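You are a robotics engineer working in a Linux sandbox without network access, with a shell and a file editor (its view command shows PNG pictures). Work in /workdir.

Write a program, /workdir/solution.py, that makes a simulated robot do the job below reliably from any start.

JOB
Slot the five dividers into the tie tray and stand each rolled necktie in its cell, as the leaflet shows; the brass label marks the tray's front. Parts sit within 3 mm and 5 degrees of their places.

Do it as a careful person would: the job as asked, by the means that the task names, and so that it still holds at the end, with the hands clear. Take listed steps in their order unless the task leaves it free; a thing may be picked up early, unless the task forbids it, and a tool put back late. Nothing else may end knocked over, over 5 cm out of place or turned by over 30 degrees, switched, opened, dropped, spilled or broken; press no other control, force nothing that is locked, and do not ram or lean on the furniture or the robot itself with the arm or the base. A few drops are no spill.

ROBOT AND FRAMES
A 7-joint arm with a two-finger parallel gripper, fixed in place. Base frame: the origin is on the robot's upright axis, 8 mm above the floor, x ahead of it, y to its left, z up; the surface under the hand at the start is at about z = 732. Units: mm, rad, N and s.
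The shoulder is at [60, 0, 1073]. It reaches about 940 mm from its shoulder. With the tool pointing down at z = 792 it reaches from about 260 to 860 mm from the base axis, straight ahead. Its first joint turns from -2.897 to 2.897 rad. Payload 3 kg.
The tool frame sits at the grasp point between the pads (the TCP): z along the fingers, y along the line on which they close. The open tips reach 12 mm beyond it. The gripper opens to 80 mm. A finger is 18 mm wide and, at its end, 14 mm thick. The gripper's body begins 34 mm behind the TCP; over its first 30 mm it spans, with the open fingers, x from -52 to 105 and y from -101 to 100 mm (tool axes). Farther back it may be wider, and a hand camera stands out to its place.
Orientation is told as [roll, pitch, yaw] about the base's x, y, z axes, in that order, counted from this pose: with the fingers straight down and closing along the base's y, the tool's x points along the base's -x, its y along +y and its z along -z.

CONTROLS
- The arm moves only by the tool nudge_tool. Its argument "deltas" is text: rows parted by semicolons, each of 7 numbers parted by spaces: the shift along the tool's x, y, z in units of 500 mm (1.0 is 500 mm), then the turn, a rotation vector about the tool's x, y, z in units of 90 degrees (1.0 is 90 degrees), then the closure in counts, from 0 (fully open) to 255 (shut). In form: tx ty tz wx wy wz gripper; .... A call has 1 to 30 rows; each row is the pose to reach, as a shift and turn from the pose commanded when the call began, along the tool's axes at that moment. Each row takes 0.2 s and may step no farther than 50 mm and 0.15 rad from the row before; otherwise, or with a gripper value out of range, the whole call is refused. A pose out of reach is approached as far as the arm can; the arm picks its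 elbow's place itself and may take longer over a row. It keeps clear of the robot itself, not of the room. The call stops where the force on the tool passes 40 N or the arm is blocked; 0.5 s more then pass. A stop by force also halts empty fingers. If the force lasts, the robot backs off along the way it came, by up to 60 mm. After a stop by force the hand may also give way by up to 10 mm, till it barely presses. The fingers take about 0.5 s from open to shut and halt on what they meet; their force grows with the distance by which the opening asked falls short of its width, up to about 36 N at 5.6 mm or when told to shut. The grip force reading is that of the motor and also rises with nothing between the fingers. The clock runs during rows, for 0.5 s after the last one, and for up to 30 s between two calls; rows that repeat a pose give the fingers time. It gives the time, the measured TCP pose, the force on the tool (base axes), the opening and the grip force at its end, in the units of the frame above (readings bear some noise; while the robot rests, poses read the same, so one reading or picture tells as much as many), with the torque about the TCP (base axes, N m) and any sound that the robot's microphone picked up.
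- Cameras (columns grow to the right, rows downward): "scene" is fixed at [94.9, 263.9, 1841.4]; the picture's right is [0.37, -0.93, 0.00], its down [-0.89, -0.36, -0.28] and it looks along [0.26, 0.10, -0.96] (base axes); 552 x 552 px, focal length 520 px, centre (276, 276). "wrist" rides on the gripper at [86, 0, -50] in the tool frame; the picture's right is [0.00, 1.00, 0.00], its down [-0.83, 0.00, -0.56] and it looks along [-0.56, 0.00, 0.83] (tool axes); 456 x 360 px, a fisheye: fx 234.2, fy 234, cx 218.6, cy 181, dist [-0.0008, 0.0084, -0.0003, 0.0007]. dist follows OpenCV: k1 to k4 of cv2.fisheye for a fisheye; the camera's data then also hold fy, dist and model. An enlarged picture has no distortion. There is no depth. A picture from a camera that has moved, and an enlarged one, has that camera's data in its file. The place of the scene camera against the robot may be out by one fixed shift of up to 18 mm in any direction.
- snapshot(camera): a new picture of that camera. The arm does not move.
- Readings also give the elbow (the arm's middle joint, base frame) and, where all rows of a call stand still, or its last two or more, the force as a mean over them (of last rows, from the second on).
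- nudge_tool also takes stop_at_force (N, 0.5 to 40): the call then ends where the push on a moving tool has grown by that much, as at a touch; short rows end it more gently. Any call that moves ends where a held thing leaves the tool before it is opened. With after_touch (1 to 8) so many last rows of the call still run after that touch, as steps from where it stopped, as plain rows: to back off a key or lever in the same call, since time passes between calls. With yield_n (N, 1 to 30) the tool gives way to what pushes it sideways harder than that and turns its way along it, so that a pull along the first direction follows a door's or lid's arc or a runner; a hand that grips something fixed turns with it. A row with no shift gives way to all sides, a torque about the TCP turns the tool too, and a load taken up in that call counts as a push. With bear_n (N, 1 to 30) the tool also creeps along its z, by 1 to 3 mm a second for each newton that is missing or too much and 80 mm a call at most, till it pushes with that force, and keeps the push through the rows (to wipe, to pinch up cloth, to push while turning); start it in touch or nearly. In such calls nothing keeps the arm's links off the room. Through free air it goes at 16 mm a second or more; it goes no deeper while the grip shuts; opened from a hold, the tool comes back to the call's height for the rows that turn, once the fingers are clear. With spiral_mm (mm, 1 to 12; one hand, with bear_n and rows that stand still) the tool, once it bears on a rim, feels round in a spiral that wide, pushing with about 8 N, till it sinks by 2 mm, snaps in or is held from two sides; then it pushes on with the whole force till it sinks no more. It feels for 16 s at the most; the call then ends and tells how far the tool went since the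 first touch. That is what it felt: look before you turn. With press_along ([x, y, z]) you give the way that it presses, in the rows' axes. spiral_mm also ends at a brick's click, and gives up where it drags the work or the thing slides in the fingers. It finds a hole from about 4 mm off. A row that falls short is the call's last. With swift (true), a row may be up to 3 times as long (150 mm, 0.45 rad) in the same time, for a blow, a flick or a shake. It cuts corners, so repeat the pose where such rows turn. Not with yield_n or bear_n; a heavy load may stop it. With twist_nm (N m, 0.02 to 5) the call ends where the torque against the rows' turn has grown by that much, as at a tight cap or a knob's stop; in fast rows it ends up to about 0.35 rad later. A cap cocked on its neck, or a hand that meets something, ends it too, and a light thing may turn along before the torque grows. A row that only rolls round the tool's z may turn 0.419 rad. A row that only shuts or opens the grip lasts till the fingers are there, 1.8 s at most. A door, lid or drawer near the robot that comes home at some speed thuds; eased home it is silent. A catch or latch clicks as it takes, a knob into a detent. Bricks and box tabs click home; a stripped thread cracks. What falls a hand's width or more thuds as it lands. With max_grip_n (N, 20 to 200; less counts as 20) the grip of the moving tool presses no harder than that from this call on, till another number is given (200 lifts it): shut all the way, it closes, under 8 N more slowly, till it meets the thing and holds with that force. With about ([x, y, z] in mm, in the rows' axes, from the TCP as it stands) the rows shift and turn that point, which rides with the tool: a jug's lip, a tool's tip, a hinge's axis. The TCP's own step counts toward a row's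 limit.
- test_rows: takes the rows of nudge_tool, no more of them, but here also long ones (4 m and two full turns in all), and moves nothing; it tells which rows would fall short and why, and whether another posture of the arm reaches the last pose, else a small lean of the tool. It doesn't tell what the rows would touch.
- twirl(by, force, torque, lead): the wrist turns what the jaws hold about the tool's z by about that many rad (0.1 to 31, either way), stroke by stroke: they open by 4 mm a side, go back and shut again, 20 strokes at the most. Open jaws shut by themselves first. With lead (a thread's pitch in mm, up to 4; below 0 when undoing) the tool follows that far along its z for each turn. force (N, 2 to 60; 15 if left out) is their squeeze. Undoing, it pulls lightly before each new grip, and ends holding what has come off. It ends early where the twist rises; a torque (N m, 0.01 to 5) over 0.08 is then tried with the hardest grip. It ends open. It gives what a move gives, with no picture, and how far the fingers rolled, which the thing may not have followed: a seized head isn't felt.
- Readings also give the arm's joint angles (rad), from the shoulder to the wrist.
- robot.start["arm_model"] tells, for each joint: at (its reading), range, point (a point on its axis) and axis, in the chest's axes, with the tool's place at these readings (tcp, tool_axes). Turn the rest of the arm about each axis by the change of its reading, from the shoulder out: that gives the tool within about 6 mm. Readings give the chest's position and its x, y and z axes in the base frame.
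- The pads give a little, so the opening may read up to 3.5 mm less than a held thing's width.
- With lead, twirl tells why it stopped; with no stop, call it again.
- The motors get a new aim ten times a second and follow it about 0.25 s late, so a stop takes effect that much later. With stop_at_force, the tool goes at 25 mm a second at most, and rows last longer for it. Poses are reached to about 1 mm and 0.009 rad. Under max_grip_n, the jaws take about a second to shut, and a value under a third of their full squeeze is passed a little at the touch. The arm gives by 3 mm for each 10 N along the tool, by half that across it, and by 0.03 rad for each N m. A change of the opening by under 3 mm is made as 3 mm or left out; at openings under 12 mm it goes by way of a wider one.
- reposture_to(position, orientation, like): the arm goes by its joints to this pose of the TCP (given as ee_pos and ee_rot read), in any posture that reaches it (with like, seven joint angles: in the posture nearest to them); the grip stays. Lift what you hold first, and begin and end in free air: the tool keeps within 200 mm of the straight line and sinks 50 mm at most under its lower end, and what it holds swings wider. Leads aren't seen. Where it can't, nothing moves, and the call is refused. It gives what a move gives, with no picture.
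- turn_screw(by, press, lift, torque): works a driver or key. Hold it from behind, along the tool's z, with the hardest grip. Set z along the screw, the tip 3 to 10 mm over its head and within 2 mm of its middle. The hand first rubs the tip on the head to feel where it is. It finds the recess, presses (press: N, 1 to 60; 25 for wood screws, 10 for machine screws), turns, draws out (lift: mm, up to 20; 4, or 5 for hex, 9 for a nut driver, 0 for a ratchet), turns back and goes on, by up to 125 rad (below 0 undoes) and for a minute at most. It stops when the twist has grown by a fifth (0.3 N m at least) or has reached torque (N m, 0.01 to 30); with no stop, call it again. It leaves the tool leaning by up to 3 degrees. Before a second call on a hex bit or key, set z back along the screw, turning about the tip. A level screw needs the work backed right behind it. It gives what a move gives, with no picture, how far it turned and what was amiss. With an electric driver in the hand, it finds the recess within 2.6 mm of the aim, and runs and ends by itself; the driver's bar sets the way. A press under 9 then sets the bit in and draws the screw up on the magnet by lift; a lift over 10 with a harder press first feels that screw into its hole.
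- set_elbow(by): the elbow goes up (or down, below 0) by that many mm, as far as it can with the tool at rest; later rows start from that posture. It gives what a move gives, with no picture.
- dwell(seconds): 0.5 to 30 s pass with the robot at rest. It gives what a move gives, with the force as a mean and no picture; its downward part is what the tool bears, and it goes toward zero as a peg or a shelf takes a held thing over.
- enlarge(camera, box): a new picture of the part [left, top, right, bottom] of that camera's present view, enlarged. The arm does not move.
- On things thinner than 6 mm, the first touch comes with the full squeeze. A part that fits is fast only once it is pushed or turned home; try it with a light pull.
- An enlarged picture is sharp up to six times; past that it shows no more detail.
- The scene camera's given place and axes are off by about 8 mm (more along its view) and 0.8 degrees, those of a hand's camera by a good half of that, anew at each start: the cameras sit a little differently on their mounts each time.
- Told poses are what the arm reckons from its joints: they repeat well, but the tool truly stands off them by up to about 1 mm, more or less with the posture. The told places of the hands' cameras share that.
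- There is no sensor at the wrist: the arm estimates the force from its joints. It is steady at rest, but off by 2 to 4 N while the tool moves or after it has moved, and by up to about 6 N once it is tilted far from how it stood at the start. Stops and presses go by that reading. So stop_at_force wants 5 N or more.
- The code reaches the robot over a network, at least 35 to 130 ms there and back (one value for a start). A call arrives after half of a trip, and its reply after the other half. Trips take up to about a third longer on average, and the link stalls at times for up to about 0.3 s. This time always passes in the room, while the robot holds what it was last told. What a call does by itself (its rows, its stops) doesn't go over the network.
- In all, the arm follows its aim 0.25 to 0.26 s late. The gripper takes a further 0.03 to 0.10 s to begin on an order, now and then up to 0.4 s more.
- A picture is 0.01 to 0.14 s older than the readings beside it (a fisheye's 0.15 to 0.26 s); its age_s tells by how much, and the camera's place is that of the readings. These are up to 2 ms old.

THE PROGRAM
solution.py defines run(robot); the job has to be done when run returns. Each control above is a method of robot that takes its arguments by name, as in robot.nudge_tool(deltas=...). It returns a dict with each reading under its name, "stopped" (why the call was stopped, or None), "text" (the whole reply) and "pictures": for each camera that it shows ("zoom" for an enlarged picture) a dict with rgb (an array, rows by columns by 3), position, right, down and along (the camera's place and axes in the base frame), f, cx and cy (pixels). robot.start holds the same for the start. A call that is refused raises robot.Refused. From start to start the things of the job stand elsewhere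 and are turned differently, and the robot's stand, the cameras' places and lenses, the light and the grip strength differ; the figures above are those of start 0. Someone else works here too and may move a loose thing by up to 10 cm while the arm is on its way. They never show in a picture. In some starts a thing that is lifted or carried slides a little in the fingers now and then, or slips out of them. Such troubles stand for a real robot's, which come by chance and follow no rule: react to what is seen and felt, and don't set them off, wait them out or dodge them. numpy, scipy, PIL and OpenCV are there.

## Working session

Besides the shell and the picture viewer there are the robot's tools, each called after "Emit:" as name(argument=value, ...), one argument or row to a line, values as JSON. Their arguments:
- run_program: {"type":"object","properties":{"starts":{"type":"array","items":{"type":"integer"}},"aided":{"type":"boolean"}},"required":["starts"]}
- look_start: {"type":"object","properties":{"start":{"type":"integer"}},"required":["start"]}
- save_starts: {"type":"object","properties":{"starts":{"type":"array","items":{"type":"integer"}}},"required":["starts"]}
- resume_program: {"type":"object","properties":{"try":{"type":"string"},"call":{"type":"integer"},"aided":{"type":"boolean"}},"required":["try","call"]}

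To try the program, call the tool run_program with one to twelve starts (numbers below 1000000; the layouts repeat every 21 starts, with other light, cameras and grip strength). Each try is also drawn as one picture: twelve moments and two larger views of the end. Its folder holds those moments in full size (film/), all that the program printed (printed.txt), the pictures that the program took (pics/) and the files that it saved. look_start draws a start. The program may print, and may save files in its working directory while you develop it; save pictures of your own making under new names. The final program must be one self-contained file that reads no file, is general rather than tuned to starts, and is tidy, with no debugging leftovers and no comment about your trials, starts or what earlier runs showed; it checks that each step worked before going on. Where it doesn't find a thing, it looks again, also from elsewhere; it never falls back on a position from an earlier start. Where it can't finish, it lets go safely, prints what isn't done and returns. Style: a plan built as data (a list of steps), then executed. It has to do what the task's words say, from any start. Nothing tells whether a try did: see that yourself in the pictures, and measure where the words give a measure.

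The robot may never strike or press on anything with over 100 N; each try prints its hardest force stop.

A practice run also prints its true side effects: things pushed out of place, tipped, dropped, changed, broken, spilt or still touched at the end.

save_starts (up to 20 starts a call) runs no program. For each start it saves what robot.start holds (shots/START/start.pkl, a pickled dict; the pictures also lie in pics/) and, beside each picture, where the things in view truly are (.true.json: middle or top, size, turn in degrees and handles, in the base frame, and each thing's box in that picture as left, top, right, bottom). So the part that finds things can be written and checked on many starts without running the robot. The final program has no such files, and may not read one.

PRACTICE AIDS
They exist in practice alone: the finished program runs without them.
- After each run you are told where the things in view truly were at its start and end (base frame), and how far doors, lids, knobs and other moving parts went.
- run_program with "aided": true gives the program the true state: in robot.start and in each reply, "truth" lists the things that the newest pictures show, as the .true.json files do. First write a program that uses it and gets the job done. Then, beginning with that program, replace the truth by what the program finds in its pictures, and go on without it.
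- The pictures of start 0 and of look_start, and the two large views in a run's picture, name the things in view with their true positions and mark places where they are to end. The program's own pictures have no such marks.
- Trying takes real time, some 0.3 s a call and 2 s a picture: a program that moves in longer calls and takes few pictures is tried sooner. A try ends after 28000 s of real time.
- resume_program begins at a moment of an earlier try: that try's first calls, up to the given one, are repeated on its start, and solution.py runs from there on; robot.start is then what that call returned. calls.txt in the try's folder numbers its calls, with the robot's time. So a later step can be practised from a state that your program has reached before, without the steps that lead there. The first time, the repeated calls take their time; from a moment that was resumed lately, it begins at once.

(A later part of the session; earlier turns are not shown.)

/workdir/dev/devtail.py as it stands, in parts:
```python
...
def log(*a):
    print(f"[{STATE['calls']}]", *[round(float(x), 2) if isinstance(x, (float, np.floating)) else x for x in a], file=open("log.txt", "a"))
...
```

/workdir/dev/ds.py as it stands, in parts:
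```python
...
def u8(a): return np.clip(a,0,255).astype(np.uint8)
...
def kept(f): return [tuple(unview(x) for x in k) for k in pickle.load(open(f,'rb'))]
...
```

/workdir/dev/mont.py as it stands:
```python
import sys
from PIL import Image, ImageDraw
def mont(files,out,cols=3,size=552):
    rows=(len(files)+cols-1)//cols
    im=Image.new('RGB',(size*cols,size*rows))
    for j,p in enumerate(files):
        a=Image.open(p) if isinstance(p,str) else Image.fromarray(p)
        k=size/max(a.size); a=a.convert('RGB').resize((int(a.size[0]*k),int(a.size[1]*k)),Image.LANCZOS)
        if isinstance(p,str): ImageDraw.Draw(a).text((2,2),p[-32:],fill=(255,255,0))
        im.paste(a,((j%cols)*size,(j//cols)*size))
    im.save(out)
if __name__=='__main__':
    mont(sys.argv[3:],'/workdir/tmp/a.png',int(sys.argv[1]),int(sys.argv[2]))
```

Emit:
run_program(
  starts=[1,2,3,4,5,6,7,8,9,10,11,12],
  aided=true,
)

```text
start 1: the program ran to its end; ended at 333 s after 287 calls; force stops 0; side effects: none; picture: runs/018_start1/film.png
truly, at the start (base frame, mm): tie tray middle [421.0, 576.0, 766.0], turned -37.0 degrees; long divider middle [130.0, 700.0, 769.0], turned -35.0 degrees; long divider middle [158.0, 740.0, 769.0], turned -35.0 degrees; short divider middle [47.0, 583.0, 769.0], turned -35.0 degrees; short divider middle [75.0, 622.0, 769.0], turned -35.0 degrees; short divider middle [102.0, 661.0, 769.0], turned -35.0 degrees; rolled necktie middle [606.0, 189.0, 777.0], turned 45.0 degrees; rolled necktie middle [716.0, 219.0, 777.0], turned 31.0 degrees; rolled necktie middle [591.0, 456.0, 777.0], turned -110.0 degrees; rolled necktie middle [660.0, 110.0, 777.0], turned -153.0 degrees; rolled necktie middle [808.0, 426.0, 777.0], turned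 -41.0 degrees; rolled necktie middle [764.0, 361.0, 777.0], turned -151.0 degrees; rolled necktie middle [498.0, 353.0, 777.0], turned 62.0 degrees; rolled necktie middle [705.0, 538.0, 777.0], turned -153.0 degrees; rolled necktie middle [488.0, 190.0, 777.0], turned -69.0 degrees; rolled necktie middle [567.0, 284.0, 777.0], turned 17.0 degrees
truly, at the end (base frame, mm): tie tray middle [423.0, 571.0, 766.0], turned -36.0 degrees; long divider middle [444.0, 599.0, 769.0], turned -36.0 degrees; long divider middle [404.0, 544.0, 769.0], turned -36.0 degrees; short divider middle [479.0, 531.0, 769.0], turned -126.0 degrees; short divider middle [424.0, 571.0, 769.0], turned -126.0 degrees; short divider middle [369.0, 612.0, 769.0], turned -126.0 degrees; rolled necktie middle [682.0, 169.0, 777.0], turned 37.0 degrees; rolled necktie middle [716.0, 219.0, 777.0], turned 31.0 degrees; rolled necktie middle [591.0, 456.0, 777.0], turned -110.0 degrees; rolled necktie middle [660.0, 110.0, 777.0], turned -153.0 degrees; rolled necktie middle [808.0, 426.0, 777.0], turned -41.0 degrees; rolled necktie middle [764.0, 361.0, 777.0], turned -151.0 degrees; rolled necktie middle [498.0, 353.0, 777.0], turned 62.0 degrees; rolled necktie middle [705.0, 538.0, 777.0], turned -153.0 degrees; rolled necktie middle [488.0, 190.0, 777.0], turned -69.0 degrees; rolled necktie middle [567.0, 284.0, 777.0], turned 17.0 degrees
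stand the red tie in its cell: the arm was stopped on its way (stopped in row 7: the held thing left the tool; the commanded pose is now the
stand the red tie in its cell: the red tie is not between the fingers
stand the red tie in its cell: the hand was stopped (stopped in row 6: the held thing left the tool; the commanded pose is now the measured 
not done: stand the red tie in its cell

start 2: the program ran to its end; ended at 577 s after 474 calls; force stops 0; side effects: none; picture: runs/018_start2/film.png
truly, at the start (base frame, mm): tie tray middle [453.0, 469.0, 762.0], turned -45.0 degrees; long divider middle [221.0, 682.0, 765.0], turned -58.0 degrees; long divider middle [262.0, 708.0, 765.0], turned -58.0 degrees; short divider middle [100.0, 605.0, 765.0], turned -58.0 degrees; short divider middle [140.0, 631.0, 765.0], turned -58.0 degrees; short divider middle [181.0, 657.0, 765.0], turned -58.0 degrees; rolled necktie middle [634.0, 358.0, 773.0], turned 41.0 degrees; rolled necktie middle [602.0, 99.0, 773.0], turned -151.0 degrees; rolled necktie middle [845.0, 192.0, 773.0], turned -11.0 degrees; rolled necktie middle [370.0, 313.0, 773.0], turned 66.0 degrees; rolled necktie middle [718.0, 325.0, 773.0], turned -107.0 degrees; rolled necktie middle [786.0, 21.0, 773.0], turned -131.0 degrees; rolled necktie middle [798.0, 370.0, 773.0], turned -133.0 degrees; rolled necktie middle [614.0, 531.0, 773.0], turned 147.0 degrees; rolled necktie middle [523.0, 178.0, 773.0], turned 179.0 degrees; rolled necktie middle [680.0, 187.0, 773.0], turned 20.0 degrees
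truly, at the end (base frame, mm): tie tray middle [452.0, 461.0, 762.0], turned -44.0 degrees; long divider middle [477.0, 487.0, 765.0], turned -44.0 degrees; long divider middle [430.0, 438.0, 765.0], turned -44.0 degrees; short divider middle [502.0, 415.0, 765.0], turned -134.0 degrees; short divider middle [453.0, 462.0, 765.0], turned -134.0 degrees; short divider middle [404.0, 509.0, 765.0], turned -134.0 degrees; rolled necktie middle [428.0, 582.0, 779.0], turned -43.0 degrees; rolled necktie middle [476.0, 535.0, 779.0], turned -43.0 degrees; rolled necktie middle [526.0, 487.0, 779.0], turned -43.0 degrees; rolled necktie middle [575.0, 440.0, 779.0], turned -46.0 degrees; rolled necktie middle [381.0, 532.0, 779.0], turned -42.0 degrees; rolled necktie middle [429.0, 486.0, 779.0], turned -42.0 degrees; rolled necktie middle [478.0, 439.0, 779.0], turned -42.0 degrees; rolled necktie middle [526.0, 391.0, 779.0], turned -45.0 degrees; rolled necktie middle [333.0, 484.0, 779.0], turned -43.0 degrees; rolled necktie middle [383.0, 436.0, 779.0], turned -43.0 degrees
stand the white tie in its cell: there is no clear way for the hand
done

start 3: the program ran to its end; ended at 632 s after 510 calls; force stops 0; side effects: none; picture: runs/018_start3/film.png
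truly, at the start (base frame, mm): tie tray middle [480.0, 406.0, 754.0], turned 52.0 degrees; long divider middle [269.0, 677.0, 757.0], turned -55.0 degrees; long divider middle [309.0, 704.0, 757.0], turned -55.0 degrees; short divider middle [151.0, 595.0, 757.0], turned -55.0 degrees; short divider middle [190.0, 622.0, 757.0], turned -55.0 degrees; short divider middle [230.0, 649.0, 757.0], turned -55.0 degrees; rolled necktie middle [764.0, -15.0, 765.0], turned -46.0 degrees; rolled necktie middle [711.0, 78.0, 765.0], turned 46.0 degrees; rolled necktie middle [839.0, 237.0, 765.0], turned -24.0 degrees; rolled necktie middle [624.0, 119.0, 765.0], turned 78.0 degrees; rolled necktie middle [905.0, 126.0, 765.0], turned -146.0 degrees; rolled necktie middle [710.0, 242.0, 765.0], turned -56.0 degrees; rolled necktie middle [528.0, 199.0, 765.0], turned 29.0 degrees; rolled necktie middle [660.0, 304.0, 765.0], turned 56.0 degrees; rolled necktie middle [552.0, 69.0, 765.0], turned 109.0 degrees; rolled necktie middle [606.0, 225.0, 765.0], turned 65.0 degrees
truly, at the end (base frame, mm): tie tray middle [469.0, 403.0, 754.0], turned 51.0 degrees; long divider middle [442.0, 425.0, 757.0], turned -129.0 degrees; long divider middle [495.0, 382.0, 757.0], turned -129.0 degrees; short divider middle [511.0, 456.0, 757.0], turned -39.0 degrees; short divider middle [468.0, 403.0, 757.0], turned 141.0 degrees; short divider middle [426.0, 351.0, 757.0], turned 141.0 degrees; rolled necktie middle [351.0, 367.0, 771.0], turned 52.0 degrees; rolled necktie middle [395.0, 420.0, 771.0], turned 50.0 degrees; rolled necktie middle [436.0, 473.0, 771.0], turned 51.0 degrees; rolled necktie middle [479.0, 525.0, 771.0], turned 50.0 degrees; rolled necktie middle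 [405.0, 324.0, 771.0], turned 52.0 degrees; rolled necktie middle [447.0, 377.0, 771.0], turned 52.0 degrees; rolled necktie middle [491.0, 430.0, 771.0], turned 49.0 degrees; rolled necktie middle [533.0, 483.0, 771.0], turned 49.0 degrees; rolled necktie middle [457.0, 281.0, 771.0], turned 49.0 degrees; rolled necktie middle [500.0, 334.0, 771.0], turned 49.0 degrees
stand the teal tie in its cell: there is no clear way for the hand
stand the teal tie in its cell: there is no clear way for the hand
done

start 4: the program ran to its end; ended at 510 s after 464 calls; force stops 1, the hardest at 40 N; side effects: none; picture: runs/018_start4/film.png
truly, at the start (base frame, mm): tie tray middle [399.0, 373.0, 753.0], turned -62.0 degrees; long divider middle [180.0, 649.0, 756.0], turned -30.0 degrees; long divider middle [204.0, 690.0, 756.0], turned -30.0 degrees; short divider middle [109.0, 524.0, 756.0], turned -30.0 degrees; short divider middle [133.0, 565.0, 756.0], turned -30.0 degrees; short divider middle [156.0, 607.0, 756.0], turned -30.0 degrees; rolled necktie middle [642.0, 61.0, 764.0], turned -102.0 degrees; rolled necktie middle [688.0, 132.0, 764.0], turned 56.0 degrees; rolled necktie middle [605.0, 168.0, 764.0], turned -24.0 degrees; rolled necktie middle [508.0, 133.0, 764.0], turned 106.0 degrees; rolled necktie middle [682.0, -90.0, 764.0], turned 39.0 degrees; rolled necktie middle [668.0, 387.0, 764.0], turned -8.0 degrees; rolled necktie middle [744.0, 245.0, 764.0], turned 90.0 degrees; rolled necktie middle [832.0, 440.0, 764.0], turned 172.0 degrees; rolled necktie middle [642.0, 262.0, 764.0], turned 139.0 degrees; rolled necktie middle [579.0, 476.0, 764.0], turned -73.0 degrees
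truly, at the end (base frame, mm): tie tray middle [395.0, 362.0, 753.0], turned -62.0 degrees; long divider middle [426.0, 378.0, 756.0], turned -62.0 degrees; long divider middle [366.0, 346.0, 756.0], turned -62.0 degrees; short divider middle [428.0, 302.0, 756.0], turned -152.0 degrees; short divider middle [396.0, 362.0, 756.0], turned -152.0 degrees; short divider middle [364.0, 423.0, 756.0], turned -152.0 degrees; rolled necktie middle [408.0, 484.0, 770.0], turned -60.0 degrees; rolled necktie middle [440.0, 425.0, 770.0], turned -61.0 degrees; rolled necktie middle [472.0, 365.0, 770.0], turned -61.0 degrees; rolled necktie middle [501.0, 304.0, 770.0], turned -62.0 degrees; rolled necktie middle [348.0, 452.0, 770.0], turned -62.0 degrees; rolled necktie middle [381.0, 391.0, 770.0], turned -62.0 degrees; rolled necktie middle [412.0, 333.0, 770.0], turned -61.0 degrees; rolled necktie middle [832.0, 440.0, 764.0], turned 172.0 degrees; rolled necktie middle [642.0, 262.0, 764.0], turned 139.0 degrees; rolled necktie middle [579.0, 476.0, 764.0], turned -73.0 degrees
stand the red tie in its cell: the hand was stopped (stopped in row 11: the force on the tool passed its limit at 40 N (the readings are fro
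stand the green tie in its cell: there is no clear way for the hand
stand the pink tie in its cell: the hand has no room to take the pink tie
stand the pink tie in its cell: the hand has no room to take the pink tie
stand the pink tie in its cell: the hand has no room to take the pink tie
not done: stand the pink tie in its cell

start 5: the program ran to its end; ended at 613 s after 542 calls; force stops 1, the hardest at 40 N; side effects: none; picture: runs/018_start5/film.png
truly, at the start (base frame, mm): tie tray middle [415.0, 449.0, 766.0], turned -44.0 degrees; long divider middle [190.0, 702.0, 769.0], turned -32.0 degrees; long divider middle [215.0, 743.0, 769.0], turned -32.0 degrees; short divider middle [114.0, 579.0, 769.0], turned -32.0 degrees; short divider middle [140.0, 620.0, 769.0], turned -32.0 degrees; short divider middle [165.0, 661.0, 769.0], turned -32.0 degrees; rolled necktie middle [690.0, 421.0, 777.0], turned 46.0 degrees; rolled necktie middle [710.0, 188.0, 777.0], turned 55.0 degrees; rolled necktie middle [640.0, 26.0, 777.0], turned -89.0 degrees; rolled necktie middle [246.0, 390.0, 777.0], turned 118.0 degrees; rolled necktie middle [649.0, 278.0, 777.0], turned -66.0 degrees; rolled necktie middle [813.0, 268.0, 777.0], turned 71.0 degrees; rolled necktie middle [573.0, 314.0, 777.0], turned 58.0 degrees; rolled necktie middle [596.0, 542.0, 777.0], turned 27.0 degrees; rolled necktie middle [517.0, 181.0, 777.0], turned -28.0 degrees; rolled necktie middle [436.0, 651.0, 777.0], turned 103.0 degrees
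truly, at the end (base frame, mm): tie tray middle [413.0, 442.0, 766.0], turned -44.0 degrees; long divider middle [438.0, 467.0, 769.0], turned -44.0 degrees; long divider middle [390.0, 419.0, 769.0], turned -44.0 degrees; short divider middle [463.0, 395.0, 769.0], turned -134.0 degrees; short divider middle [414.0, 443.0, 769.0], turned -134.0 degrees; short divider middle [365.0, 491.0, 769.0], turned -134.0 degrees; rolled necktie middle [389.0, 563.0, 783.0], turned -44.0 degrees; rolled necktie middle [438.0, 516.0, 783.0], turned -44.0 degrees; rolled necktie middle [487.0, 469.0, 783.0], turned -41.0 degrees; rolled necktie middle [535.0, 421.0, 783.0], turned -44.0 degrees; rolled necktie middle [342.0, 514.0, 783.0], turned -43.0 degrees; rolled necktie middle [389.0, 467.0, 783.0], turned -44.0 degrees; rolled necktie middle [438.0, 419.0, 783.0], turned -43.0 degrees; rolled necktie middle [487.0, 372.0, 783.0], turned -43.0 degrees; rolled necktie middle [295.0, 464.0, 783.0], turned -43.0 degrees; rolled necktie middle [342.0, 418.0, 783.0], turned -44.0 degrees
stand the white tie in its cell: the white tie is not between the fingers
stand the brown tie in its cell: there is no clear way for the hand
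stand the brown tie in its cell: the hand was stopped (stopped in row 11: the force on the tool passed its limit at 40 N (the readings are f
done

start 6: the program ran to its end; ended at 293 s after 276 calls; force stops 0; side effects: none; picture: runs/018_start6/film.png
truly, at the start (base frame, mm): tie tray middle [363.0, 520.0, 762.0], turned -52.0 degrees; long divider middle [152.0, 747.0, 765.0], turned -57.0 degrees; long divider middle [192.0, 773.0, 765.0], turned -57.0 degrees; short divider middle [31.0, 668.0, 765.0], turned -57.0 degrees; short divider middle [71.0, 694.0, 765.0], turned -57.0 degrees; short divider middle [111.0, 721.0, 765.0], turned -57.0 degrees; rolled necktie middle [704.0, 364.0, 773.0], turned -169.0 degrees; rolled necktie middle [256.0, 306.0, 773.0], turned 95.0 degrees; rolled necktie middle [607.0, 272.0, 773.0], turned -79.0 degrees; rolled necktie middle [347.0, 243.0, 773.0], turned 132.0 degrees; rolled necktie middle [485.0, 84.0, 773.0], turned -54.0 degrees; rolled necktie middle [676.0, 195.0, 773.0], turned 56.0 degrees; rolled necktie middle [425.0, 287.0, 773.0], turned -71.0 degrees; rolled necktie middle [573.0, 439.0, 773.0], turned 45.0 degrees; rolled necktie middle [475.0, 195.0, 773.0], turned 124.0 degrees; rolled necktie middle [526.0, 374.0, 773.0], turned 174.0 degrees
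truly, at the end (base frame, mm): tie tray middle [360.0, 508.0, 762.0], turned -52.0 degrees; long divider middle [388.0, 529.0, 765.0], turned -52.0 degrees; long divider middle [335.0, 487.0, 765.0], turned -52.0 degrees; short divider middle [404.0, 455.0, 765.0], turned -142.0 degrees; short divider middle [361.0, 508.0, 765.0], turned -142.0 degrees; short divider middle [319.0, 562.0, 765.0], turned -142.0 degrees; rolled necktie middle [352.0, 630.0, 779.0], turned -51.0 degrees; rolled necktie middle [299.0, 347.0, 773.0], turned 96.0 degrees; rolled necktie middle [607.0, 272.0, 773.0], turned -79.0 degrees; rolled necktie middle [347.0, 243.0, 773.0], turned 132.0 degrees; rolled necktie middle [485.0, 84.0, 773.0], turned -54.0 degrees; rolled necktie middle [676.0, 195.0, 773.0], turned 56.0 degrees; rolled necktie middle [425.0, 287.0, 773.0], turned -71.0 degrees; rolled necktie middle [573.0, 439.0, 773.0], turned 45.0 degrees; rolled necktie middle [475.0, 195.0, 773.0], turned 124.0 degrees; rolled necktie middle [526.0, 374.0, 773.0], turned 174.0 degrees
stand the orange tie in its cell: the orange tie is not where it was
stand the orange tie in its cell: there is no clear way for the hand
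stand the orange tie in its cell: there is no clear way for the hand
not done: stand the orange tie in its cell

start 7: the program ran to its end; ended at 681 s after 575 calls; force stops 0; side effects: none; picture: runs/018_start7/film.png
truly, at the start (base frame, mm): tie tray middle [315.0, 520.0, 758.0], turned -135.0 degrees; long divider middle [179.0, 786.0, 761.0], turned -69.0 degrees; long divider middle [224.0, 803.0, 761.0], turned -69.0 degrees; short divider middle [44.0, 735.0, 761.0], turned -69.0 degrees; short divider middle [89.0, 752.0, 761.0], turned -69.0 degrees; short divider middle [134.0, 769.0, 761.0], turned -69.0 degrees; rolled necktie middle [781.0, 368.0, 769.0], turned 106.0 degrees; rolled necktie middle [541.0, 56.0, 769.0], turned 127.0 degrees; rolled necktie middle [455.0, 403.0, 769.0], turned 143.0 degrees; rolled necktie middle [300.0, 227.0, 769.0], turned 64.0 degrees; rolled necktie middle [555.0, 269.0, 769.0], turned -88.0 degrees; rolled necktie middle [595.0, 392.0, 769.0], turned 123.0 degrees; rolled necktie middle [393.0, 340.0, 769.0], turned -179.0 degrees; rolled necktie middle [669.0, 85.0, 769.0], turned -156.0 degrees; rolled necktie middle [439.0, 256.0, 769.0], turned 99.0 degrees; rolled necktie middle [543.0, 470.0, 769.0], turned 12.0 degrees
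truly, at the end (base frame, mm): tie tray middle [314.0, 510.0, 758.0], turned -135.0 degrees; long divider middle [339.0, 486.0, 761.0], turned -134.0 degrees; long divider middle [291.0, 534.0, 761.0], turned -135.0 degrees; short divider middle [268.0, 461.0, 761.0], turned -45.0 degrees; short divider middle [315.0, 510.0, 761.0], turned -44.0 degrees; short divider middle [363.0, 558.0, 761.0], turned -44.0 degrees; rolled necktie middle [435.0, 536.0, 775.0], turned -135.0 degrees; rolled necktie middle [388.0, 487.0, 775.0], turned -135.0 degrees; rolled necktie middle [340.0, 438.0, 775.0], turned -135.0 degrees; rolled necktie middle [292.0, 390.0, 775.0], turned -136.0 degrees; rolled necktie middle [387.0, 583.0, 775.0], turned -133.0 degrees; rolled necktie middle [342.0, 538.0, 775.0], turned -135.0 degrees; rolled necktie middle [291.0, 485.0, 775.0], turned -134.0 degrees; rolled necktie middle [243.0, 438.0, 775.0], turned -135.0 degrees; rolled necktie middle [340.0, 632.0, 775.0], turned -136.0 degrees; rolled necktie middle [294.0, 584.0, 775.0], turned -134.0 degrees
stand the red tie in its cell: there is no clear way for the hand
stand the purple tie in its cell: the hand was stopped (stopped in row 11: the force on the tool changed by as much as was asked; the comman
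stand the pink tie in its cell: the arm was stopped on its way (stopped in row 15: the held thing left the tool; the commanded pose is now t
stand the brown tie in its cell: the hand was stopped (stopped in row 5: the held thing left the tool; the commanded pose is now the measure
done

start 8: the program ran to its end; ended at 240 s after 234 calls; force stops 0; side effects: none; picture: runs/018_start8/film.png
truly, at the start (base frame, mm): tie tray middle [602.0, 299.0, 753.0], turned -90.0 degrees; long divider middle [598.0, 642.0, 756.0], turned -82.0 degrees; long divider middle [645.0, 649.0, 756.0], turned -82.0 degrees; short divider middle [455.0, 623.0, 756.0], turned -82.0 degrees; short divider middle [503.0, 629.0, 756.0], turned -82.0 degrees; short divider middle [550.0, 636.0, 756.0], turned -82.0 degrees; rolled necktie middle [783.0, -134.0, 764.0], turned 87.0 degrees; rolled necktie middle [514.0, -39.0, 764.0], turned 131.0 degrees; rolled necktie middle [422.0, -70.0, 764.0], turned -132.0 degrees; rolled necktie middle [471.0, 112.0, 764.0], turned -172.0 degrees; rolled necktie middle [705.0, 0.0, 764.0], turned 169.0 degrees; rolled necktie middle [572.0, -191.0, 764.0], turned 111.0 degrees; rolled necktie middle [813.0, -20.0, 764.0], turned 51.0 degrees; rolled necktie middle [719.0, 85.0, 764.0], turned -56.0 degrees; rolled necktie middle [428.0, 194.0, 764.0], turned 59.0 degrees; rolled necktie middle [605.0, 82.0, 764.0], turned -106.0 degrees
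truly, at the end (base frame, mm): tie tray middle [602.0, 298.0, 753.0], turned -90.0 degrees; long divider middle [638.0, 298.0, 756.0], turned -90.0 degrees; long divider middle [569.0, 298.0, 756.0], turned -90.0 degrees; short divider middle [384.0, 611.0, 756.0], turned -81.0 degrees; short divider middle [431.0, 618.0, 756.0], turned -81.0 degrees; short divider middle [525.0, 549.0, 754.0], turned -95.0 degrees; rolled necktie middle [783.0, -134.0, 764.0], turned 87.0 degrees; rolled necktie middle [514.0, -39.0, 764.0], turned 131.0 degrees; rolled necktie middle [422.0, -70.0, 764.0], turned -132.0 degrees; rolled necktie middle [471.0, 112.0, 764.0], turned -172.0 degrees; rolled necktie middle [705.0, 0.0, 764.0], turned 169.0 degrees; rolled necktie middle [572.0, -191.0, 764.0], turned 111.0 degrees; rolled necktie middle [813.0, -20.0, 764.0], turned 51.0 degrees; rolled necktie middle [719.0, 85.0, 764.0], turned -56.0 degrees; rolled necktie middle [428.0, 194.0, 764.0], turned 59.0 degrees; rolled necktie middle [605.0, 82.0, 764.0], turned -106.0 degrees
slot in the left short divider: the arm was stopped on its way (stopped in row 6: the held thing left the tool; the commanded pose is now th
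slot in the left short divider: lost

start 9: the program ran to its end; ended at 352 s after 294 calls; force stops 0; side effects: none; picture: runs/018_start9/film.png
truly, at the start (base frame, mm): tie tray middle [489.0, 375.0, 764.0], turned -51.0 degrees; long divider middle [292.0, 637.0, 767.0], turned -60.0 degrees; long divider middle [334.0, 661.0, 767.0], turned -60.0 degrees; short divider middle [168.0, 564.0, 767.0], turned -60.0 degrees; short divider middle [209.0, 588.0, 767.0], turned -60.0 degrees; short divider middle [251.0, 613.0, 767.0], turned -60.0 degrees; rolled necktie middle [860.0, 115.0, 775.0], turned -94.0 degrees; rolled necktie middle [758.0, 189.0, 775.0], turned -129.0 degrees; rolled necktie middle [878.0, 368.0, 775.0], turned -24.0 degrees; rolled necktie middle [575.0, 36.0, 775.0], turned 66.0 degrees; rolled necktie middle [796.0, 298.0, 775.0], turned 26.0 degrees; rolled necktie middle [817.0, 6.0, 775.0], turned -79.0 degrees; rolled necktie middle [258.0, 381.0, 775.0], turned 79.0 degrees; rolled necktie middle [656.0, 433.0, 775.0], turned 33.0 degrees; rolled necktie middle [383.0, 263.0, 775.0], turned 132.0 degrees; rolled necktie middle [654.0, 223.0, 775.0], turned -30.0 degrees
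truly, at the end (base frame, mm): tie tray middle [488.0, 375.0, 764.0], turned -51.0 degrees; long divider middle [515.0, 397.0, 767.0], turned -51.0 degrees; long divider middle [462.0, 354.0, 767.0], turned -51.0 degrees; short divider middle [531.0, 323.0, 767.0], turned -141.0 degrees; short divider middle [488.0, 376.0, 767.0], turned 39.0 degrees; short divider middle [445.0, 429.0, 767.0], turned -141.0 degrees; rolled necktie middle [477.0, 498.0, 781.0], turned -48.0 degrees; rolled necktie middle [520.0, 445.0, 781.0], turned -49.0 degrees; rolled necktie middle [878.0, 368.0, 775.0], turned -24.0 degrees; rolled necktie middle [575.0, 36.0, 775.0], turned 66.0 degrees; rolled necktie middle [796.0, 298.0, 775.0], turned 26.0 degrees; rolled necktie middle [817.0, 6.0, 775.0], turned -79.0 degrees; rolled necktie middle [258.0, 381.0, 775.0], turned 79.0 degrees; rolled necktie middle [656.0, 433.0, 775.0], turned 33.0 degrees; rolled necktie middle [383.0, 263.0, 775.0], turned 132.0 degrees; rolled necktie middle [654.0, 223.0, 775.0], turned -30.0 degrees
stand the yellow tie in its cell: the hand has no room to take the yellow tie
stand the yellow tie in its cell: the hand has no room to take the yellow tie
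stand the yellow tie in its cell: the hand has no room to take the yellow tie
not done: stand the yellow tie in its cell

start 10: the program ran to its end; ended at 116 s after 121 calls; force stops 0; side effects: none; picture: runs/018_start10/film.png
truly, at the start (base frame, mm): tie tray middle [598.0, 191.0, 751.0], turned -95.0 degrees; long divider middle [703.0, 498.0, 754.0], turned -105.0 degrees; long divider middle [749.0, 485.0, 754.0], turned -105.0 degrees; short divider middle [563.0, 535.0, 754.0], turned -105.0 degrees; short divider middle [610.0, 522.0, 754.0], turned -105.0 degrees; short divider middle [656.0, 510.0, 754.0], turned -105.0 degrees; rolled necktie middle [738.0, -317.0, 762.0], turned 131.0 degrees; rolled necktie middle [461.0, -157.0, 762.0], turned -56.0 degrees; rolled necktie middle [764.0, -209.0, 762.0], turned -109.0 degrees; rolled necktie middle [397.0, 31.0, 762.0], turned -73.0 degrees; rolled necktie middle [645.0, -10.0, 762.0], turned -34.0 degrees; rolled necktie middle [599.0, -194.0, 762.0], turned -159.0 degrees; rolled necktie middle [781.0, -81.0, 762.0], turned -179.0 degrees; rolled necktie middle [530.0, -44.0, 762.0], turned -60.0 degrees; rolled necktie middle [516.0, -320.0, 762.0], turned -169.0 degrees; rolled necktie middle [761.0, 92.0, 762.0], turned 147.0 degrees
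truly, at the end (base frame, mm): tie tray middle [598.0, 191.0, 751.0], turned -95.0 degrees; long divider middle [702.0, 496.0, 754.0], turned -105.0 degrees; long divider middle [748.0, 485.0, 754.0], turned -105.0 degrees; short divider middle [563.0, 535.0, 754.0], turned -105.0 degrees; short divider middle [609.0, 522.0, 754.0], turned -105.0 degrees; short divider middle [656.0, 510.0, 754.0], turned -105.0 degrees; rolled necktie middle [738.0, -317.0, 762.0], turned 131.0 degrees; rolled necktie middle [461.0, -157.0, 762.0], turned -56.0 degrees; rolled necktie middle [764.0, -209.0, 762.0], turned -109.0 degrees; rolled necktie middle [397.0, 31.0, 762.0], turned -73.0 degrees; rolled necktie middle [645.0, -10.0, 762.0], turned -34.0 degrees; rolled necktie middle [599.0, -194.0, 762.0], turned -159.0 degrees; rolled necktie middle [781.0, -81.0, 762.0], turned -179.0 degrees; rolled necktie middle [530.0, -44.0, 762.0], turned -60.0 degrees; rolled necktie middle [516.0, -320.0, 762.0], turned -169.0 degrees; rolled necktie middle [761.0, 92.0, 762.0], turned 147.0 degrees
slot in the back long divider: the hand was stopped (stopped in row 7: the held thing left the tool; the commanded pose is now the measured 
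slot in the back long divider: lost

start 11: the program ran to its end; ended at 317 s after 288 calls; force stops 0; side effects: tt red is still touched; picture: runs/018_start11/film.png
truly, at the start (base frame, mm): tie tray middle [359.0, 604.0, 753.0], turned 53.0 degrees; long divider middle [144.0, 770.0, 756.0], turned -28.0 degrees; long divider middle [167.0, 812.0, 756.0], turned -28.0 degrees; short divider middle [76.0, 643.0, 756.0], turned -28.0 degrees; short divider middle [98.0, 685.0, 756.0], turned -28.0 degrees; short divider middle [121.0, 728.0, 756.0], turned -28.0 degrees; rolled necktie middle [579.0, 205.0, 764.0], turned -135.0 degrees; rolled necktie middle [370.0, 355.0, 764.0], turned -61.0 degrees; rolled necktie middle [687.0, 502.0, 764.0], turned 10.0 degrees; rolled necktie middle [702.0, 134.0, 764.0], turned 133.0 degrees; rolled necktie middle [622.0, 381.0, 764.0], turned 138.0 degrees; rolled necktie middle [758.0, 415.0, 764.0], turned 80.0 degrees; rolled necktie middle [513.0, 315.0, 764.0], turned 48.0 degrees; rolled necktie middle [501.0, 428.0, 764.0], turned -173.0 degrees; rolled necktie middle [282.0, 390.0, 764.0], turned -26.0 degrees; rolled necktie middle [207.0, 481.0, 764.0], turned 138.0 degrees
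truly, at the end (base frame, mm): tie tray middle [361.0, 598.0, 753.0], turned 53.0 degrees; long divider middle [333.0, 619.0, 756.0], turned 53.0 degrees; long divider middle [387.0, 578.0, 756.0], turned -127.0 degrees; short divider middle [401.0, 653.0, 756.0], turned -37.0 degrees; short divider middle [360.0, 599.0, 756.0], turned -37.0 degrees; short divider middle [319.0, 545.0, 756.0], turned -37.0 degrees; rolled necktie middle [245.0, 558.0, 770.0], turned 55.0 degrees; rolled necktie middle [370.0, 355.0, 764.0], turned -61.0 degrees; rolled necktie middle [687.0, 502.0, 764.0], turned 10.0 degrees; rolled necktie middle [702.0, 134.0, 764.0], turned 133.0 degrees; rolled necktie middle [622.0, 381.0, 764.0], turned 138.0 degrees; rolled necktie middle [758.0, 415.0, 764.0], turned 80.0 degrees; rolled necktie middle [513.0, 315.0, 764.0], turned 48.0 degrees; rolled necktie middle [501.0, 428.0, 764.0], turned -173.0 degrees; rolled necktie middle [282.0, 390.0, 764.0], turned -26.0 degrees; rolled necktie middle [207.0, 481.0, 764.0], turned 138.0 degrees
stand the red tie in its cell: there is no clear way for the hand
stand the red tie in its cell: there is no clear way for the hand
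stand the red tie in its cell: the hand was stopped (stopped in row 11: the force on the tool changed by as much as was asked; the commanded
not done: stand the red tie in its cell

start 12: the program ran to its end; ended at 608 s after 533 calls; force stops 0; side effects: none; picture: runs/018_start12/film.png
truly, at the start (base frame, mm): tie tray middle [362.0, 569.0, 766.0], turned 140.0 degrees; long divider middle [119.0, 762.0, 769.0], turned -56.0 degrees; long divider middle [159.0, 789.0, 769.0], turned -56.0 degrees; short divider middle [1.0, 681.0, 769.0], turned -56.0 degrees; short divider middle [40.0, 708.0, 769.0], turned -56.0 degrees; short divider middle [80.0, 735.0, 769.0], turned -56.0 degrees; rolled necktie middle [348.0, 331.0, 777.0], turned -96.0 degrees; rolled necktie middle [734.0, 268.0, 777.0], turned 55.0 degrees; rolled necktie middle [646.0, 517.0, 777.0], turned -2.0 degrees; rolled necktie middle [593.0, 342.0, 777.0], turned -69.0 degrees; rolled necktie middle [474.0, 219.0, 777.0], turned -117.0 degrees; rolled necktie middle [665.0, 95.0, 777.0], turned 156.0 degrees; rolled necktie middle [561.0, 263.0, 777.0], turned 67.0 degrees; rolled necktie middle [477.0, 359.0, 777.0], turned -32.0 degrees; rolled necktie middle [541.0, 433.0, 777.0], turned -150.0 degrees; rolled necktie middle [786.0, 491.0, 777.0], turned 153.0 degrees
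truly, at the end (base frame, mm): tie tray middle [360.0, 557.0, 766.0], turned 140.0 degrees; long divider middle [338.0, 530.0, 769.0], turned -40.0 degrees; long divider middle [382.0, 582.0, 769.0], turned -40.0 degrees; short divider middle [308.0, 600.0, 769.0], turned -130.0 degrees; short divider middle [360.0, 556.0, 769.0], turned -130.0 degrees; short divider middle [412.0, 512.0, 769.0], turned -130.0 degrees; rolled necktie middle [394.0, 438.0, 783.0], turned 140.0 degrees; rolled necktie middle [341.0, 483.0, 783.0], turned 137.0 degrees; rolled necktie middle [289.0, 526.0, 783.0], turned 138.0 degrees; rolled necktie middle [237.0, 570.0, 783.0], turned 141.0 degrees; rolled necktie middle [438.0, 490.0, 783.0], turned 140.0 degrees; rolled necktie middle [386.0, 534.0, 783.0], turned 139.0 degrees; rolled necktie middle [333.0, 579.0, 783.0], turned 138.0 degrees; rolled necktie middle [281.0, 622.0, 783.0], turned 141.0 degrees; rolled necktie middle [481.0, 542.0, 783.0], turned 138.0 degrees; rolled necktie middle [430.0, 586.0, 783.0], turned 138.0 degrees
stand the green tie in its cell: the green tie is not between the fingers
stand the green tie in its cell: there is no clear way for the hand
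stand the grey tie in its cell: there is no clear way for the hand
stand the grey tie in its cell: there is no clear way for the hand
done
```

```bash
cd /workdir
for s in 2 3 4 6; do grep -m2 TEST runs/018_start$s/log.txt | cut -c1-520; done
```

```text
[384] TEST [0.141, 0.522, 0.579, 1.983, -0.405, 0.752, -2.068] [  0.69 607.24 877.13   0.     0.     2.3 ] [  0.37 495.17 862.32   0.     0.    -1.43] 11 would fall short: row 9, 10, 11 (row 9: joint 7 at its end (1 is at the shoulder); short by 3.0 mm and 0.977 rad; another posture of the arm reaches the last pose)
[385] TEST [0.141, 0.522, 0.579, 1.983, -0.405, 0.752, -2.068] [  0.7  608.46 884.79   0.     0.     2.34] [  0.37 495.17 862.32   0.     0.    -1.43] 13 would fall short: row 10, 11, 12, 13 (row 10: joint 2, 7 at its end (1 is at the shoulder); short by 4.0 mm and 0.977 rad; another posture of the arm reaches the last pose)
[297] TEST [-0.15, 0.838, 0.391, 1.494, -0.834, 0.625, -2.094] [  0.15 769.56 870.31  -0.19  -0.35   2.61] [  0.15 769.38 855.47   0.     0.    -1.41] 12 would fall short: row 10, 11, 12 (row 10: joint 7 at its end (1 is at the shoulder); short by 1.0 mm and 1.292 rad; another posture of the arm reaches the last pose)
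[298] TEST [-0.15, 0.838, 0.391, 1.494, -0.834, 0.625, -2.094] [  0.15 769.56 877.95  -0.19  -0.35   2.65] [  0.15 769.38 855.47   0.     0.    -1.41] 14 would fall short: row 11, 12, 13, 14 (row 11: joint 7 at its end (1 is at the shoulder); short by 0.0 mm and 1.309 rad; another posture of the arm reaches the last pose)
[231] TEST [1.813, 0.525, -2.065, 2.272, 0.4, 1.415, -0.367] [  -0.09  418.95 1067.45   -0.      0.25   -0.  ] [   0.93  380.   1067.48   -0.      0.25   -0.  ] 7 would fall short: row 7 (row 7: the arm would meet the robot's body; short by 22.0 mm and 0.052 rad; another posture of the arm reaches the last pose)
[232] TEST [1.813, 0.525, -2.065, 2.272, 0.4, 1.415, -0.367] [  -0.12  420.06 1074.95   -0.      0.25   -0.  ] [   0.93  380.   1067.48   -0.      0.25   -0.  ] 10 would fall short: row 10 (row 10: the arm would meet the robot's body; short by 8.0 mm and 0.0 rad; another posture of the arm reaches the last pose)
[236] TEST [0.342, 0.824, 0.602, 0.883, -0.389, 1.782, 0.15] [   0.65  696.54 1074.58    0.      0.25    0.04] [  0.97 420.97 862.22   0.     0.     2.96] 15 would fall short: row 14, 15 (row 14: the arm would meet the robot's body; short by 3.0 mm and 0.611 rad; another posture of the arm reaches the last pose)
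[237] TEST [0.342, 0.824, 0.602, 0.883, -0.389, 1.782, 0.15] [   0.64  699.98 1084.73    0.      0.25    0.  ] [  0.97 420.97 862.22   0.     0.     2.96] 12 would fall short: row 11, 12 (row 11: the arm would meet the robot's body; short by 3.0 mm and 0.576 rad; another posture of the arm reaches the last pose)
```

```bash
cd /workdir; for s in 1 4 5 12; do echo "--- $s"; grep -v "TEST\|TINT\|  tie \|no tie" runs/018_start$s/log.txt | grep -B3 "40 N\|not between" | cut -c1-200; done
```

```text
--- 1
[214] sight tray 0.41 0.84 [ 0.7 -0.2 -0.   0.  -0.  -0. ] ERR[ 0.8 -0.6 -0.2] -0.1 tilt 0
[215] sight tray 0.48 0.83 [ 0.1 -0.   0.   0.  -0.   0. ] ERR[ 0.8 -0.7 -0.2] -0.1 tilt 0
[240] room 4.0
[247] TROUBLE the red tie is not between the fingers
--- 4
[186] tie in hand 49.9 0.49 0.66 True [-0.2  0.5 -1.1  0.3 -0.1 -3.4] ERR[ 0.4  0.7 -1.3] -1.3 tilt 0 ERR[ 1.1  0.7 -2.3] -4.8 tilt 0
[190] sight tray 0.55 0.94 [ 0.5 -0.1 -0.   0.  -0.  -0.2] ERR[-0.6  1.1 -1.5] -0.1 tilt 0
[191] tie in hand 49.9 0.56 0.66 True [-0.3  0.5 -1.   0.2 -0.2 -3. ] ERR[-0.8  0.4 -1.3] -1.9 tilt 0 ERR[-0.4  0.9 -2.3] -4.9 tilt 0
[193] !! nudge_tool clock: 256.4 ee_pos: [406.9, 484.0, 785.7] ee_rot: [0.003, 0.0, 0.881] ft_force: [-0.2, -0.3, -1.5] mean force: [-2.81, -4.38, 9.74] torque: [0.02, 0.03, 0.08] gripper_width: 49.9 
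[193] TROUBLE the hand was stopped (stopped in row 11: the force on the tool passed its limit at 40 N (the readings are from after the stop); the commanded pose is now the measured one)
--- 5
[385] SEAT [-0.5 -0.2  0.  -0.  -0.   0.2]
[385] == stand the white tie in its cell
[385] room 4.0
[392] TROUBLE the white tie is not between the fingers
--
[507] sight tray 0.49 0.78 [ 0.1 -0.2 -0.   0.   0.   0. ] ERR[0.2 0.4 0. ] -0.4 tilt 0
[516] sight tray 0.59 0.88 [-0.1  0.5  0.   0.   0.  -0.1] ERR[0.5 0.8 0. ] -0.5 tilt 0
[517] tie in hand 49.6 0.58 0.76 True [ 0.   0.4 -0.1  0.4 -0.3  1.7] - -
[519] !! nudge_tool clock: 580.5 ee_pos: [390.6, 371.0, 801.3] ee_rot: [0.002, 0.0, 3.016] ft_force: [0.4, -0.1, -0.9] mean force: [-1.13, -1.11, 3.86] torque: [-0.03, -0.04, -0.11] gripper_width: 49.
[519] TROUBLE the hand was stopped (stopped in row 11: the force on the tool passed its limit at 40 N (the readings are from after the stop); the commanded pose is now the measured one)
--- 12
[239] SEAT [ 0.4  0.5 -0.  -0.   0.  -0.2]
[239] == stand the green tie in its cell
[239] room 4.0
[246] TROUBLE the green tie is not between the fingers
```

```bash
cd /workdir; grep -A1 "^\[38[5-9]\]\|^\[39[0-2]\]" runs/018_start5/log.txt | cut -c1-260; sed -n 386,393p runs/018_start5/calls.txt; grep "!!" runs/018_start*/log.txt | sed 's/ft_force.*\.\.\./ ... /' | cut -c10-250; grep -h "tie in hand" runs/018_start*/log.txt | awk '{print $5}' | sort -n | uniq -c | tr '\n' ';'
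```

```text
[385]   tie 0.8 1.0 True ERR[-0.9  0.2  0. ] -1.1 tilt 0
[385] SEAT [-0.5 -0.2  0.  -0.  -0.   0.2]
[385] == stand the white tie in its cell
[385] room 4.0
[388]   tie 0.81 1.0 True ERR[-0.1  0.2  0. ] -1.6 tilt 0
[392] TROUBLE the white tie is not between the fingers
[397] sight tray 0.41 0.69 [ 0.4  0.2 -0.   0.   0.  -0. ] ERR[0.4 0.5 0. ] -0.4 tilt 0
386 447.7 s test_rows
387 450.2 s nudge_tool
388 450.3 s enlarge
389 450.4 s enlarge
390 451.9 s nudge_tool
391 454.3 s nudge_tool
392 455.8 s nudge_tool
393 457.2 s nudge_tool
start1/log.txt:[191] !! nudge_tool clock: 249.3 ee_pos: [603.8, 264.3, 902.6] ee_rot: [-0.003, 0.002, 0.97]  ...  .0, 1.0]] stopped in row 7: the held thing left the tool; the commanded pose is now the measured one
start1/log.txt:[287] !! nudge_tool clock: 333.3 ee_pos: [682.5, 168.7, 870.5] ee_rot: [0.002, 0.002, 1.285]  ...  .0, 1.0]] stopped in row 6: the held thing left the tool; the commanded pose is now the measured one
start10/log.txt:[74] !! nudge_tool clock: 66.7 ee_pos: [688.8, 447.8, 786.1] ee_rot: [-0.001, 0.004, 1.306]  ...  .0, 1.0]] stopped in row 7: the held thing left the tool; the commanded pose is now the measured one
start11/log.txt:[288] !! nudge_tool clock: 317.0 ee_pos: [245.0, 558.3, 786.1] ee_rot: [0.001, -0.002, -3.138]  ...  by as much as was asked; the commanded pose now lies on the row's line, as far along as the tool got
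start4/log.txt:[193] !! nudge_tool clock: 256.4 ee_pos: [406.9, 484.0, 785.7] ee_rot: [0.003, 0.0, 0.881]  ...  its limit at 40 N (the readings are from after the stop); the commanded pose is now the measured one
start5/log.txt:[519] !! nudge_tool clock: 580.5 ee_pos: [390.6, 371.0, 801.3] ee_rot: [0.002, 0.0, 3.016]  ...  its limit at 40 N (the readings are from after the stop); the commanded pose is now the measured one
start7/log.txt:[370] !! nudge_tool clock: 445.6 ee_pos: [291.1, 485.7, 792.5] ee_rot: [0.0, 0.0, 1.454]  ...  by as much as was asked; the commanded pose now lies on the row's line, as far along as the tool got
start7/log.txt:[412] !! nudge_tool clock: 489.4 ee_pos: [439.9, 367.2, 895.0] ee_rot: [-0.002, 0.003, 1.3]  ...  rd: thud stopped in row 15: the held thing left the tool; the commanded pose is now the measured one
start7/log.txt:[523] !! nudge_tool clock: 615.7 ee_pos: [665.2, 190.7, 840.5] ee_rot: [0.002, 0.0, -0.503]  ...  .0, 1.0]] stopped in row 5: the held thing left the tool; the commanded pose is now the measured one
start8/log.txt:[161] !! nudge_tool clock: 180.2 ee_pos: [525.0, 534.2, 838.6] ee_rot: [0.005, 0.0, 1.183]  ...  .0, 1.0]] stopped in row 6: the held thing left the tool; the commanded pose is now the measured one
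      3 49.0;     10 49.1;     24 49.3;     38 49.4;     33 49.5;     45 49.6;     22 49.7;      6 49.8;     31 49.9;     13 50.0;
```

```bash
cd /workdir; python3 - <<'E'
import re,glob
import numpy as np
for f in sorted(glob.glob('runs/018_start*/log.txt')):
    for l in open(f):
        m=re.match(r'\[(\d+)\] in hand (\S+) ERR\[(.*?)\] (\S+) tilt (\d+) \[(.*?)\]',l)
        if m:
            v=np.array(m[6].split(),float)
            if np.abs(v).max()>2.3 or int(m[5]) not in (0,1,16,17,18): print(f[9:16],l.strip())
        m=re.match(r'\[(\d+)\] tie in hand (\S+) (\S+) (\S+) \S+ \[(.*?)\]',l)
        if m:
            v=np.array(m[5].split(),float)
            if np.abs(v[:5]).max()>2.5: print(f[9:16],l.strip()[:150])
E
```

```text
start12 [127] in hand 4.1 ERR[ 1.6  1.9 -0.9] 0.0 tilt 0 [-2.46  0.01  0.84]
start12 [420] tie in hand 49.6 0.53 0.64 True [ 1.3  2.9  0.7  0.1 -0.4 28.8] ERR[ 0.6 -0.  -0.8] 1.5 tilt 0 ERR[-2.5 -1.3 -0.1] 30.3 tilt 0
start4/ [266] tie in hand 49.6 0.54 0.81 False [-2.2 -2.7  0.3  0.7 -1.  30. ] ERR[ 0.5  0.7 -0.4] -1.1 tilt 0 ERR[-2.3  1.2 -0. ] 28.9 tilt 0
start4/ [269] tie in hand 49.6 0.54 0.83 False [-2.3 -2.8  0.4  0.5 -1.  30. ] ERR[-0.3  0.9 -1.1] -1.1 tilt 0 ERR[-3.3  1.5 -0.7] 28.9 tilt 0
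start5/ [460] tie in hand 49.3 0.5 0.64 True [  2.2   3.2  -1.7   0.1  -0.1 -16.3] ERR[-0.8  0.2 -0.9] -1.3 tilt 0 ERR[ 3.   0.9 -2.6] -17.6 tilt 0
start6/ [150] in hand 4.0 ERR[-0.5  0.7 -2.2] 0.4 tilt 17 [ 0.05 -0.17  2.31]
```

```bash
cd /workdir; grep -h "LOST" runs/018_start*/log.txt; ls runs/018_start*/state*; grep "TINT pink\|TINT brown" runs/018_start7/log.txt | cut -c1-150; cat > tmp/v1.py <<'E'
exec(open('dev/ds.py').read())
ims=[]
for s in (1,7,8):
    K=[k for k in kept(f'runs/018_start{s}/data.pkl') if k[0]=='loss']
    for k in K[:2]: ims.append(u8(k[1].rgb))
    print(s,len(K),[(t['name'],t['centre'],t['yaw'],t.get('tilt')) for t in K[0][3] if t.get('tilt',0)>2])
mont(ims,'tmp/a.png',3,400)
E
python3 tmp/v1.py
```

```text
[191] LOST red tie [ 603.8  264.3  902.6   83.9 -159.2    0.3]
[74] LOST back long divider [ 688.8  447.8  786.1  109.3 -142.9    0.3]
[412] LOST pink tie [ 439.9  367.2  895.   108.9 -143.3    0.3]
[523] LOST brown tie [665.2 190.7 840.5  44.8 174.3   0.2]
[161] LOST left short divider [ 525.   534.2  838.6  100.3 -149.3   -0.4]
runs/018_start1/state193.pkl
runs/018_start10/state77.pkl
runs/018_start7/state414.pkl
runs/018_start7/state526.pkl
runs/018_start8/state164.pkl
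[60] TINT pink tie [ 0.24 -0.16  0.12] [ 0.22 -0.24 -0.11] ERR[ 1.3  0.3 -0.5] -2.6 tilt 0
[60] TINT brown tie [-0.29 -0.54 -0.62] [-0.3  -0.63 -0.85] -
[235] TINT pink tie [ 0.21 -0.18  0.09] [ 0.23 -0.17  0.11] ERR[ 1.1  0.2 -0.5] -2.1 tilt 0
[235] TINT brown tie [-0.37 -0.62 -0.71] [-0.35 -0.6  -0.69] -
[390] TINT pink tie [ 0.22 -0.18  0.1 ] [ 0.22 -0.18  0.1 ] ERR[ 1.3  0.1 -0.5] -2.1 tilt 0
[390] TINT brown tie [-0.32 -0.57 -0.65] [-0.32 -0.57 -0.65] -
[453] TINT pink tie [ 0.15 -0.28  0.01] [ 0.15 -0.28  0.01] ERR[-0.2 -0.2 -0.5] -0.6 tilt 0
[453] TINT brown tie [-0.27 -0.51 -0.59] [-0.27 -0.51 -0.59] -
[553] TINT brown tie [-0.27 -0.52 -0.6 ] [-0.27 -0.52 -0.6 ] -
1 4 []
7 8 []
8 4 [('short divider', [525.0, 549.0, 754.0], -95.0, 92)]
```

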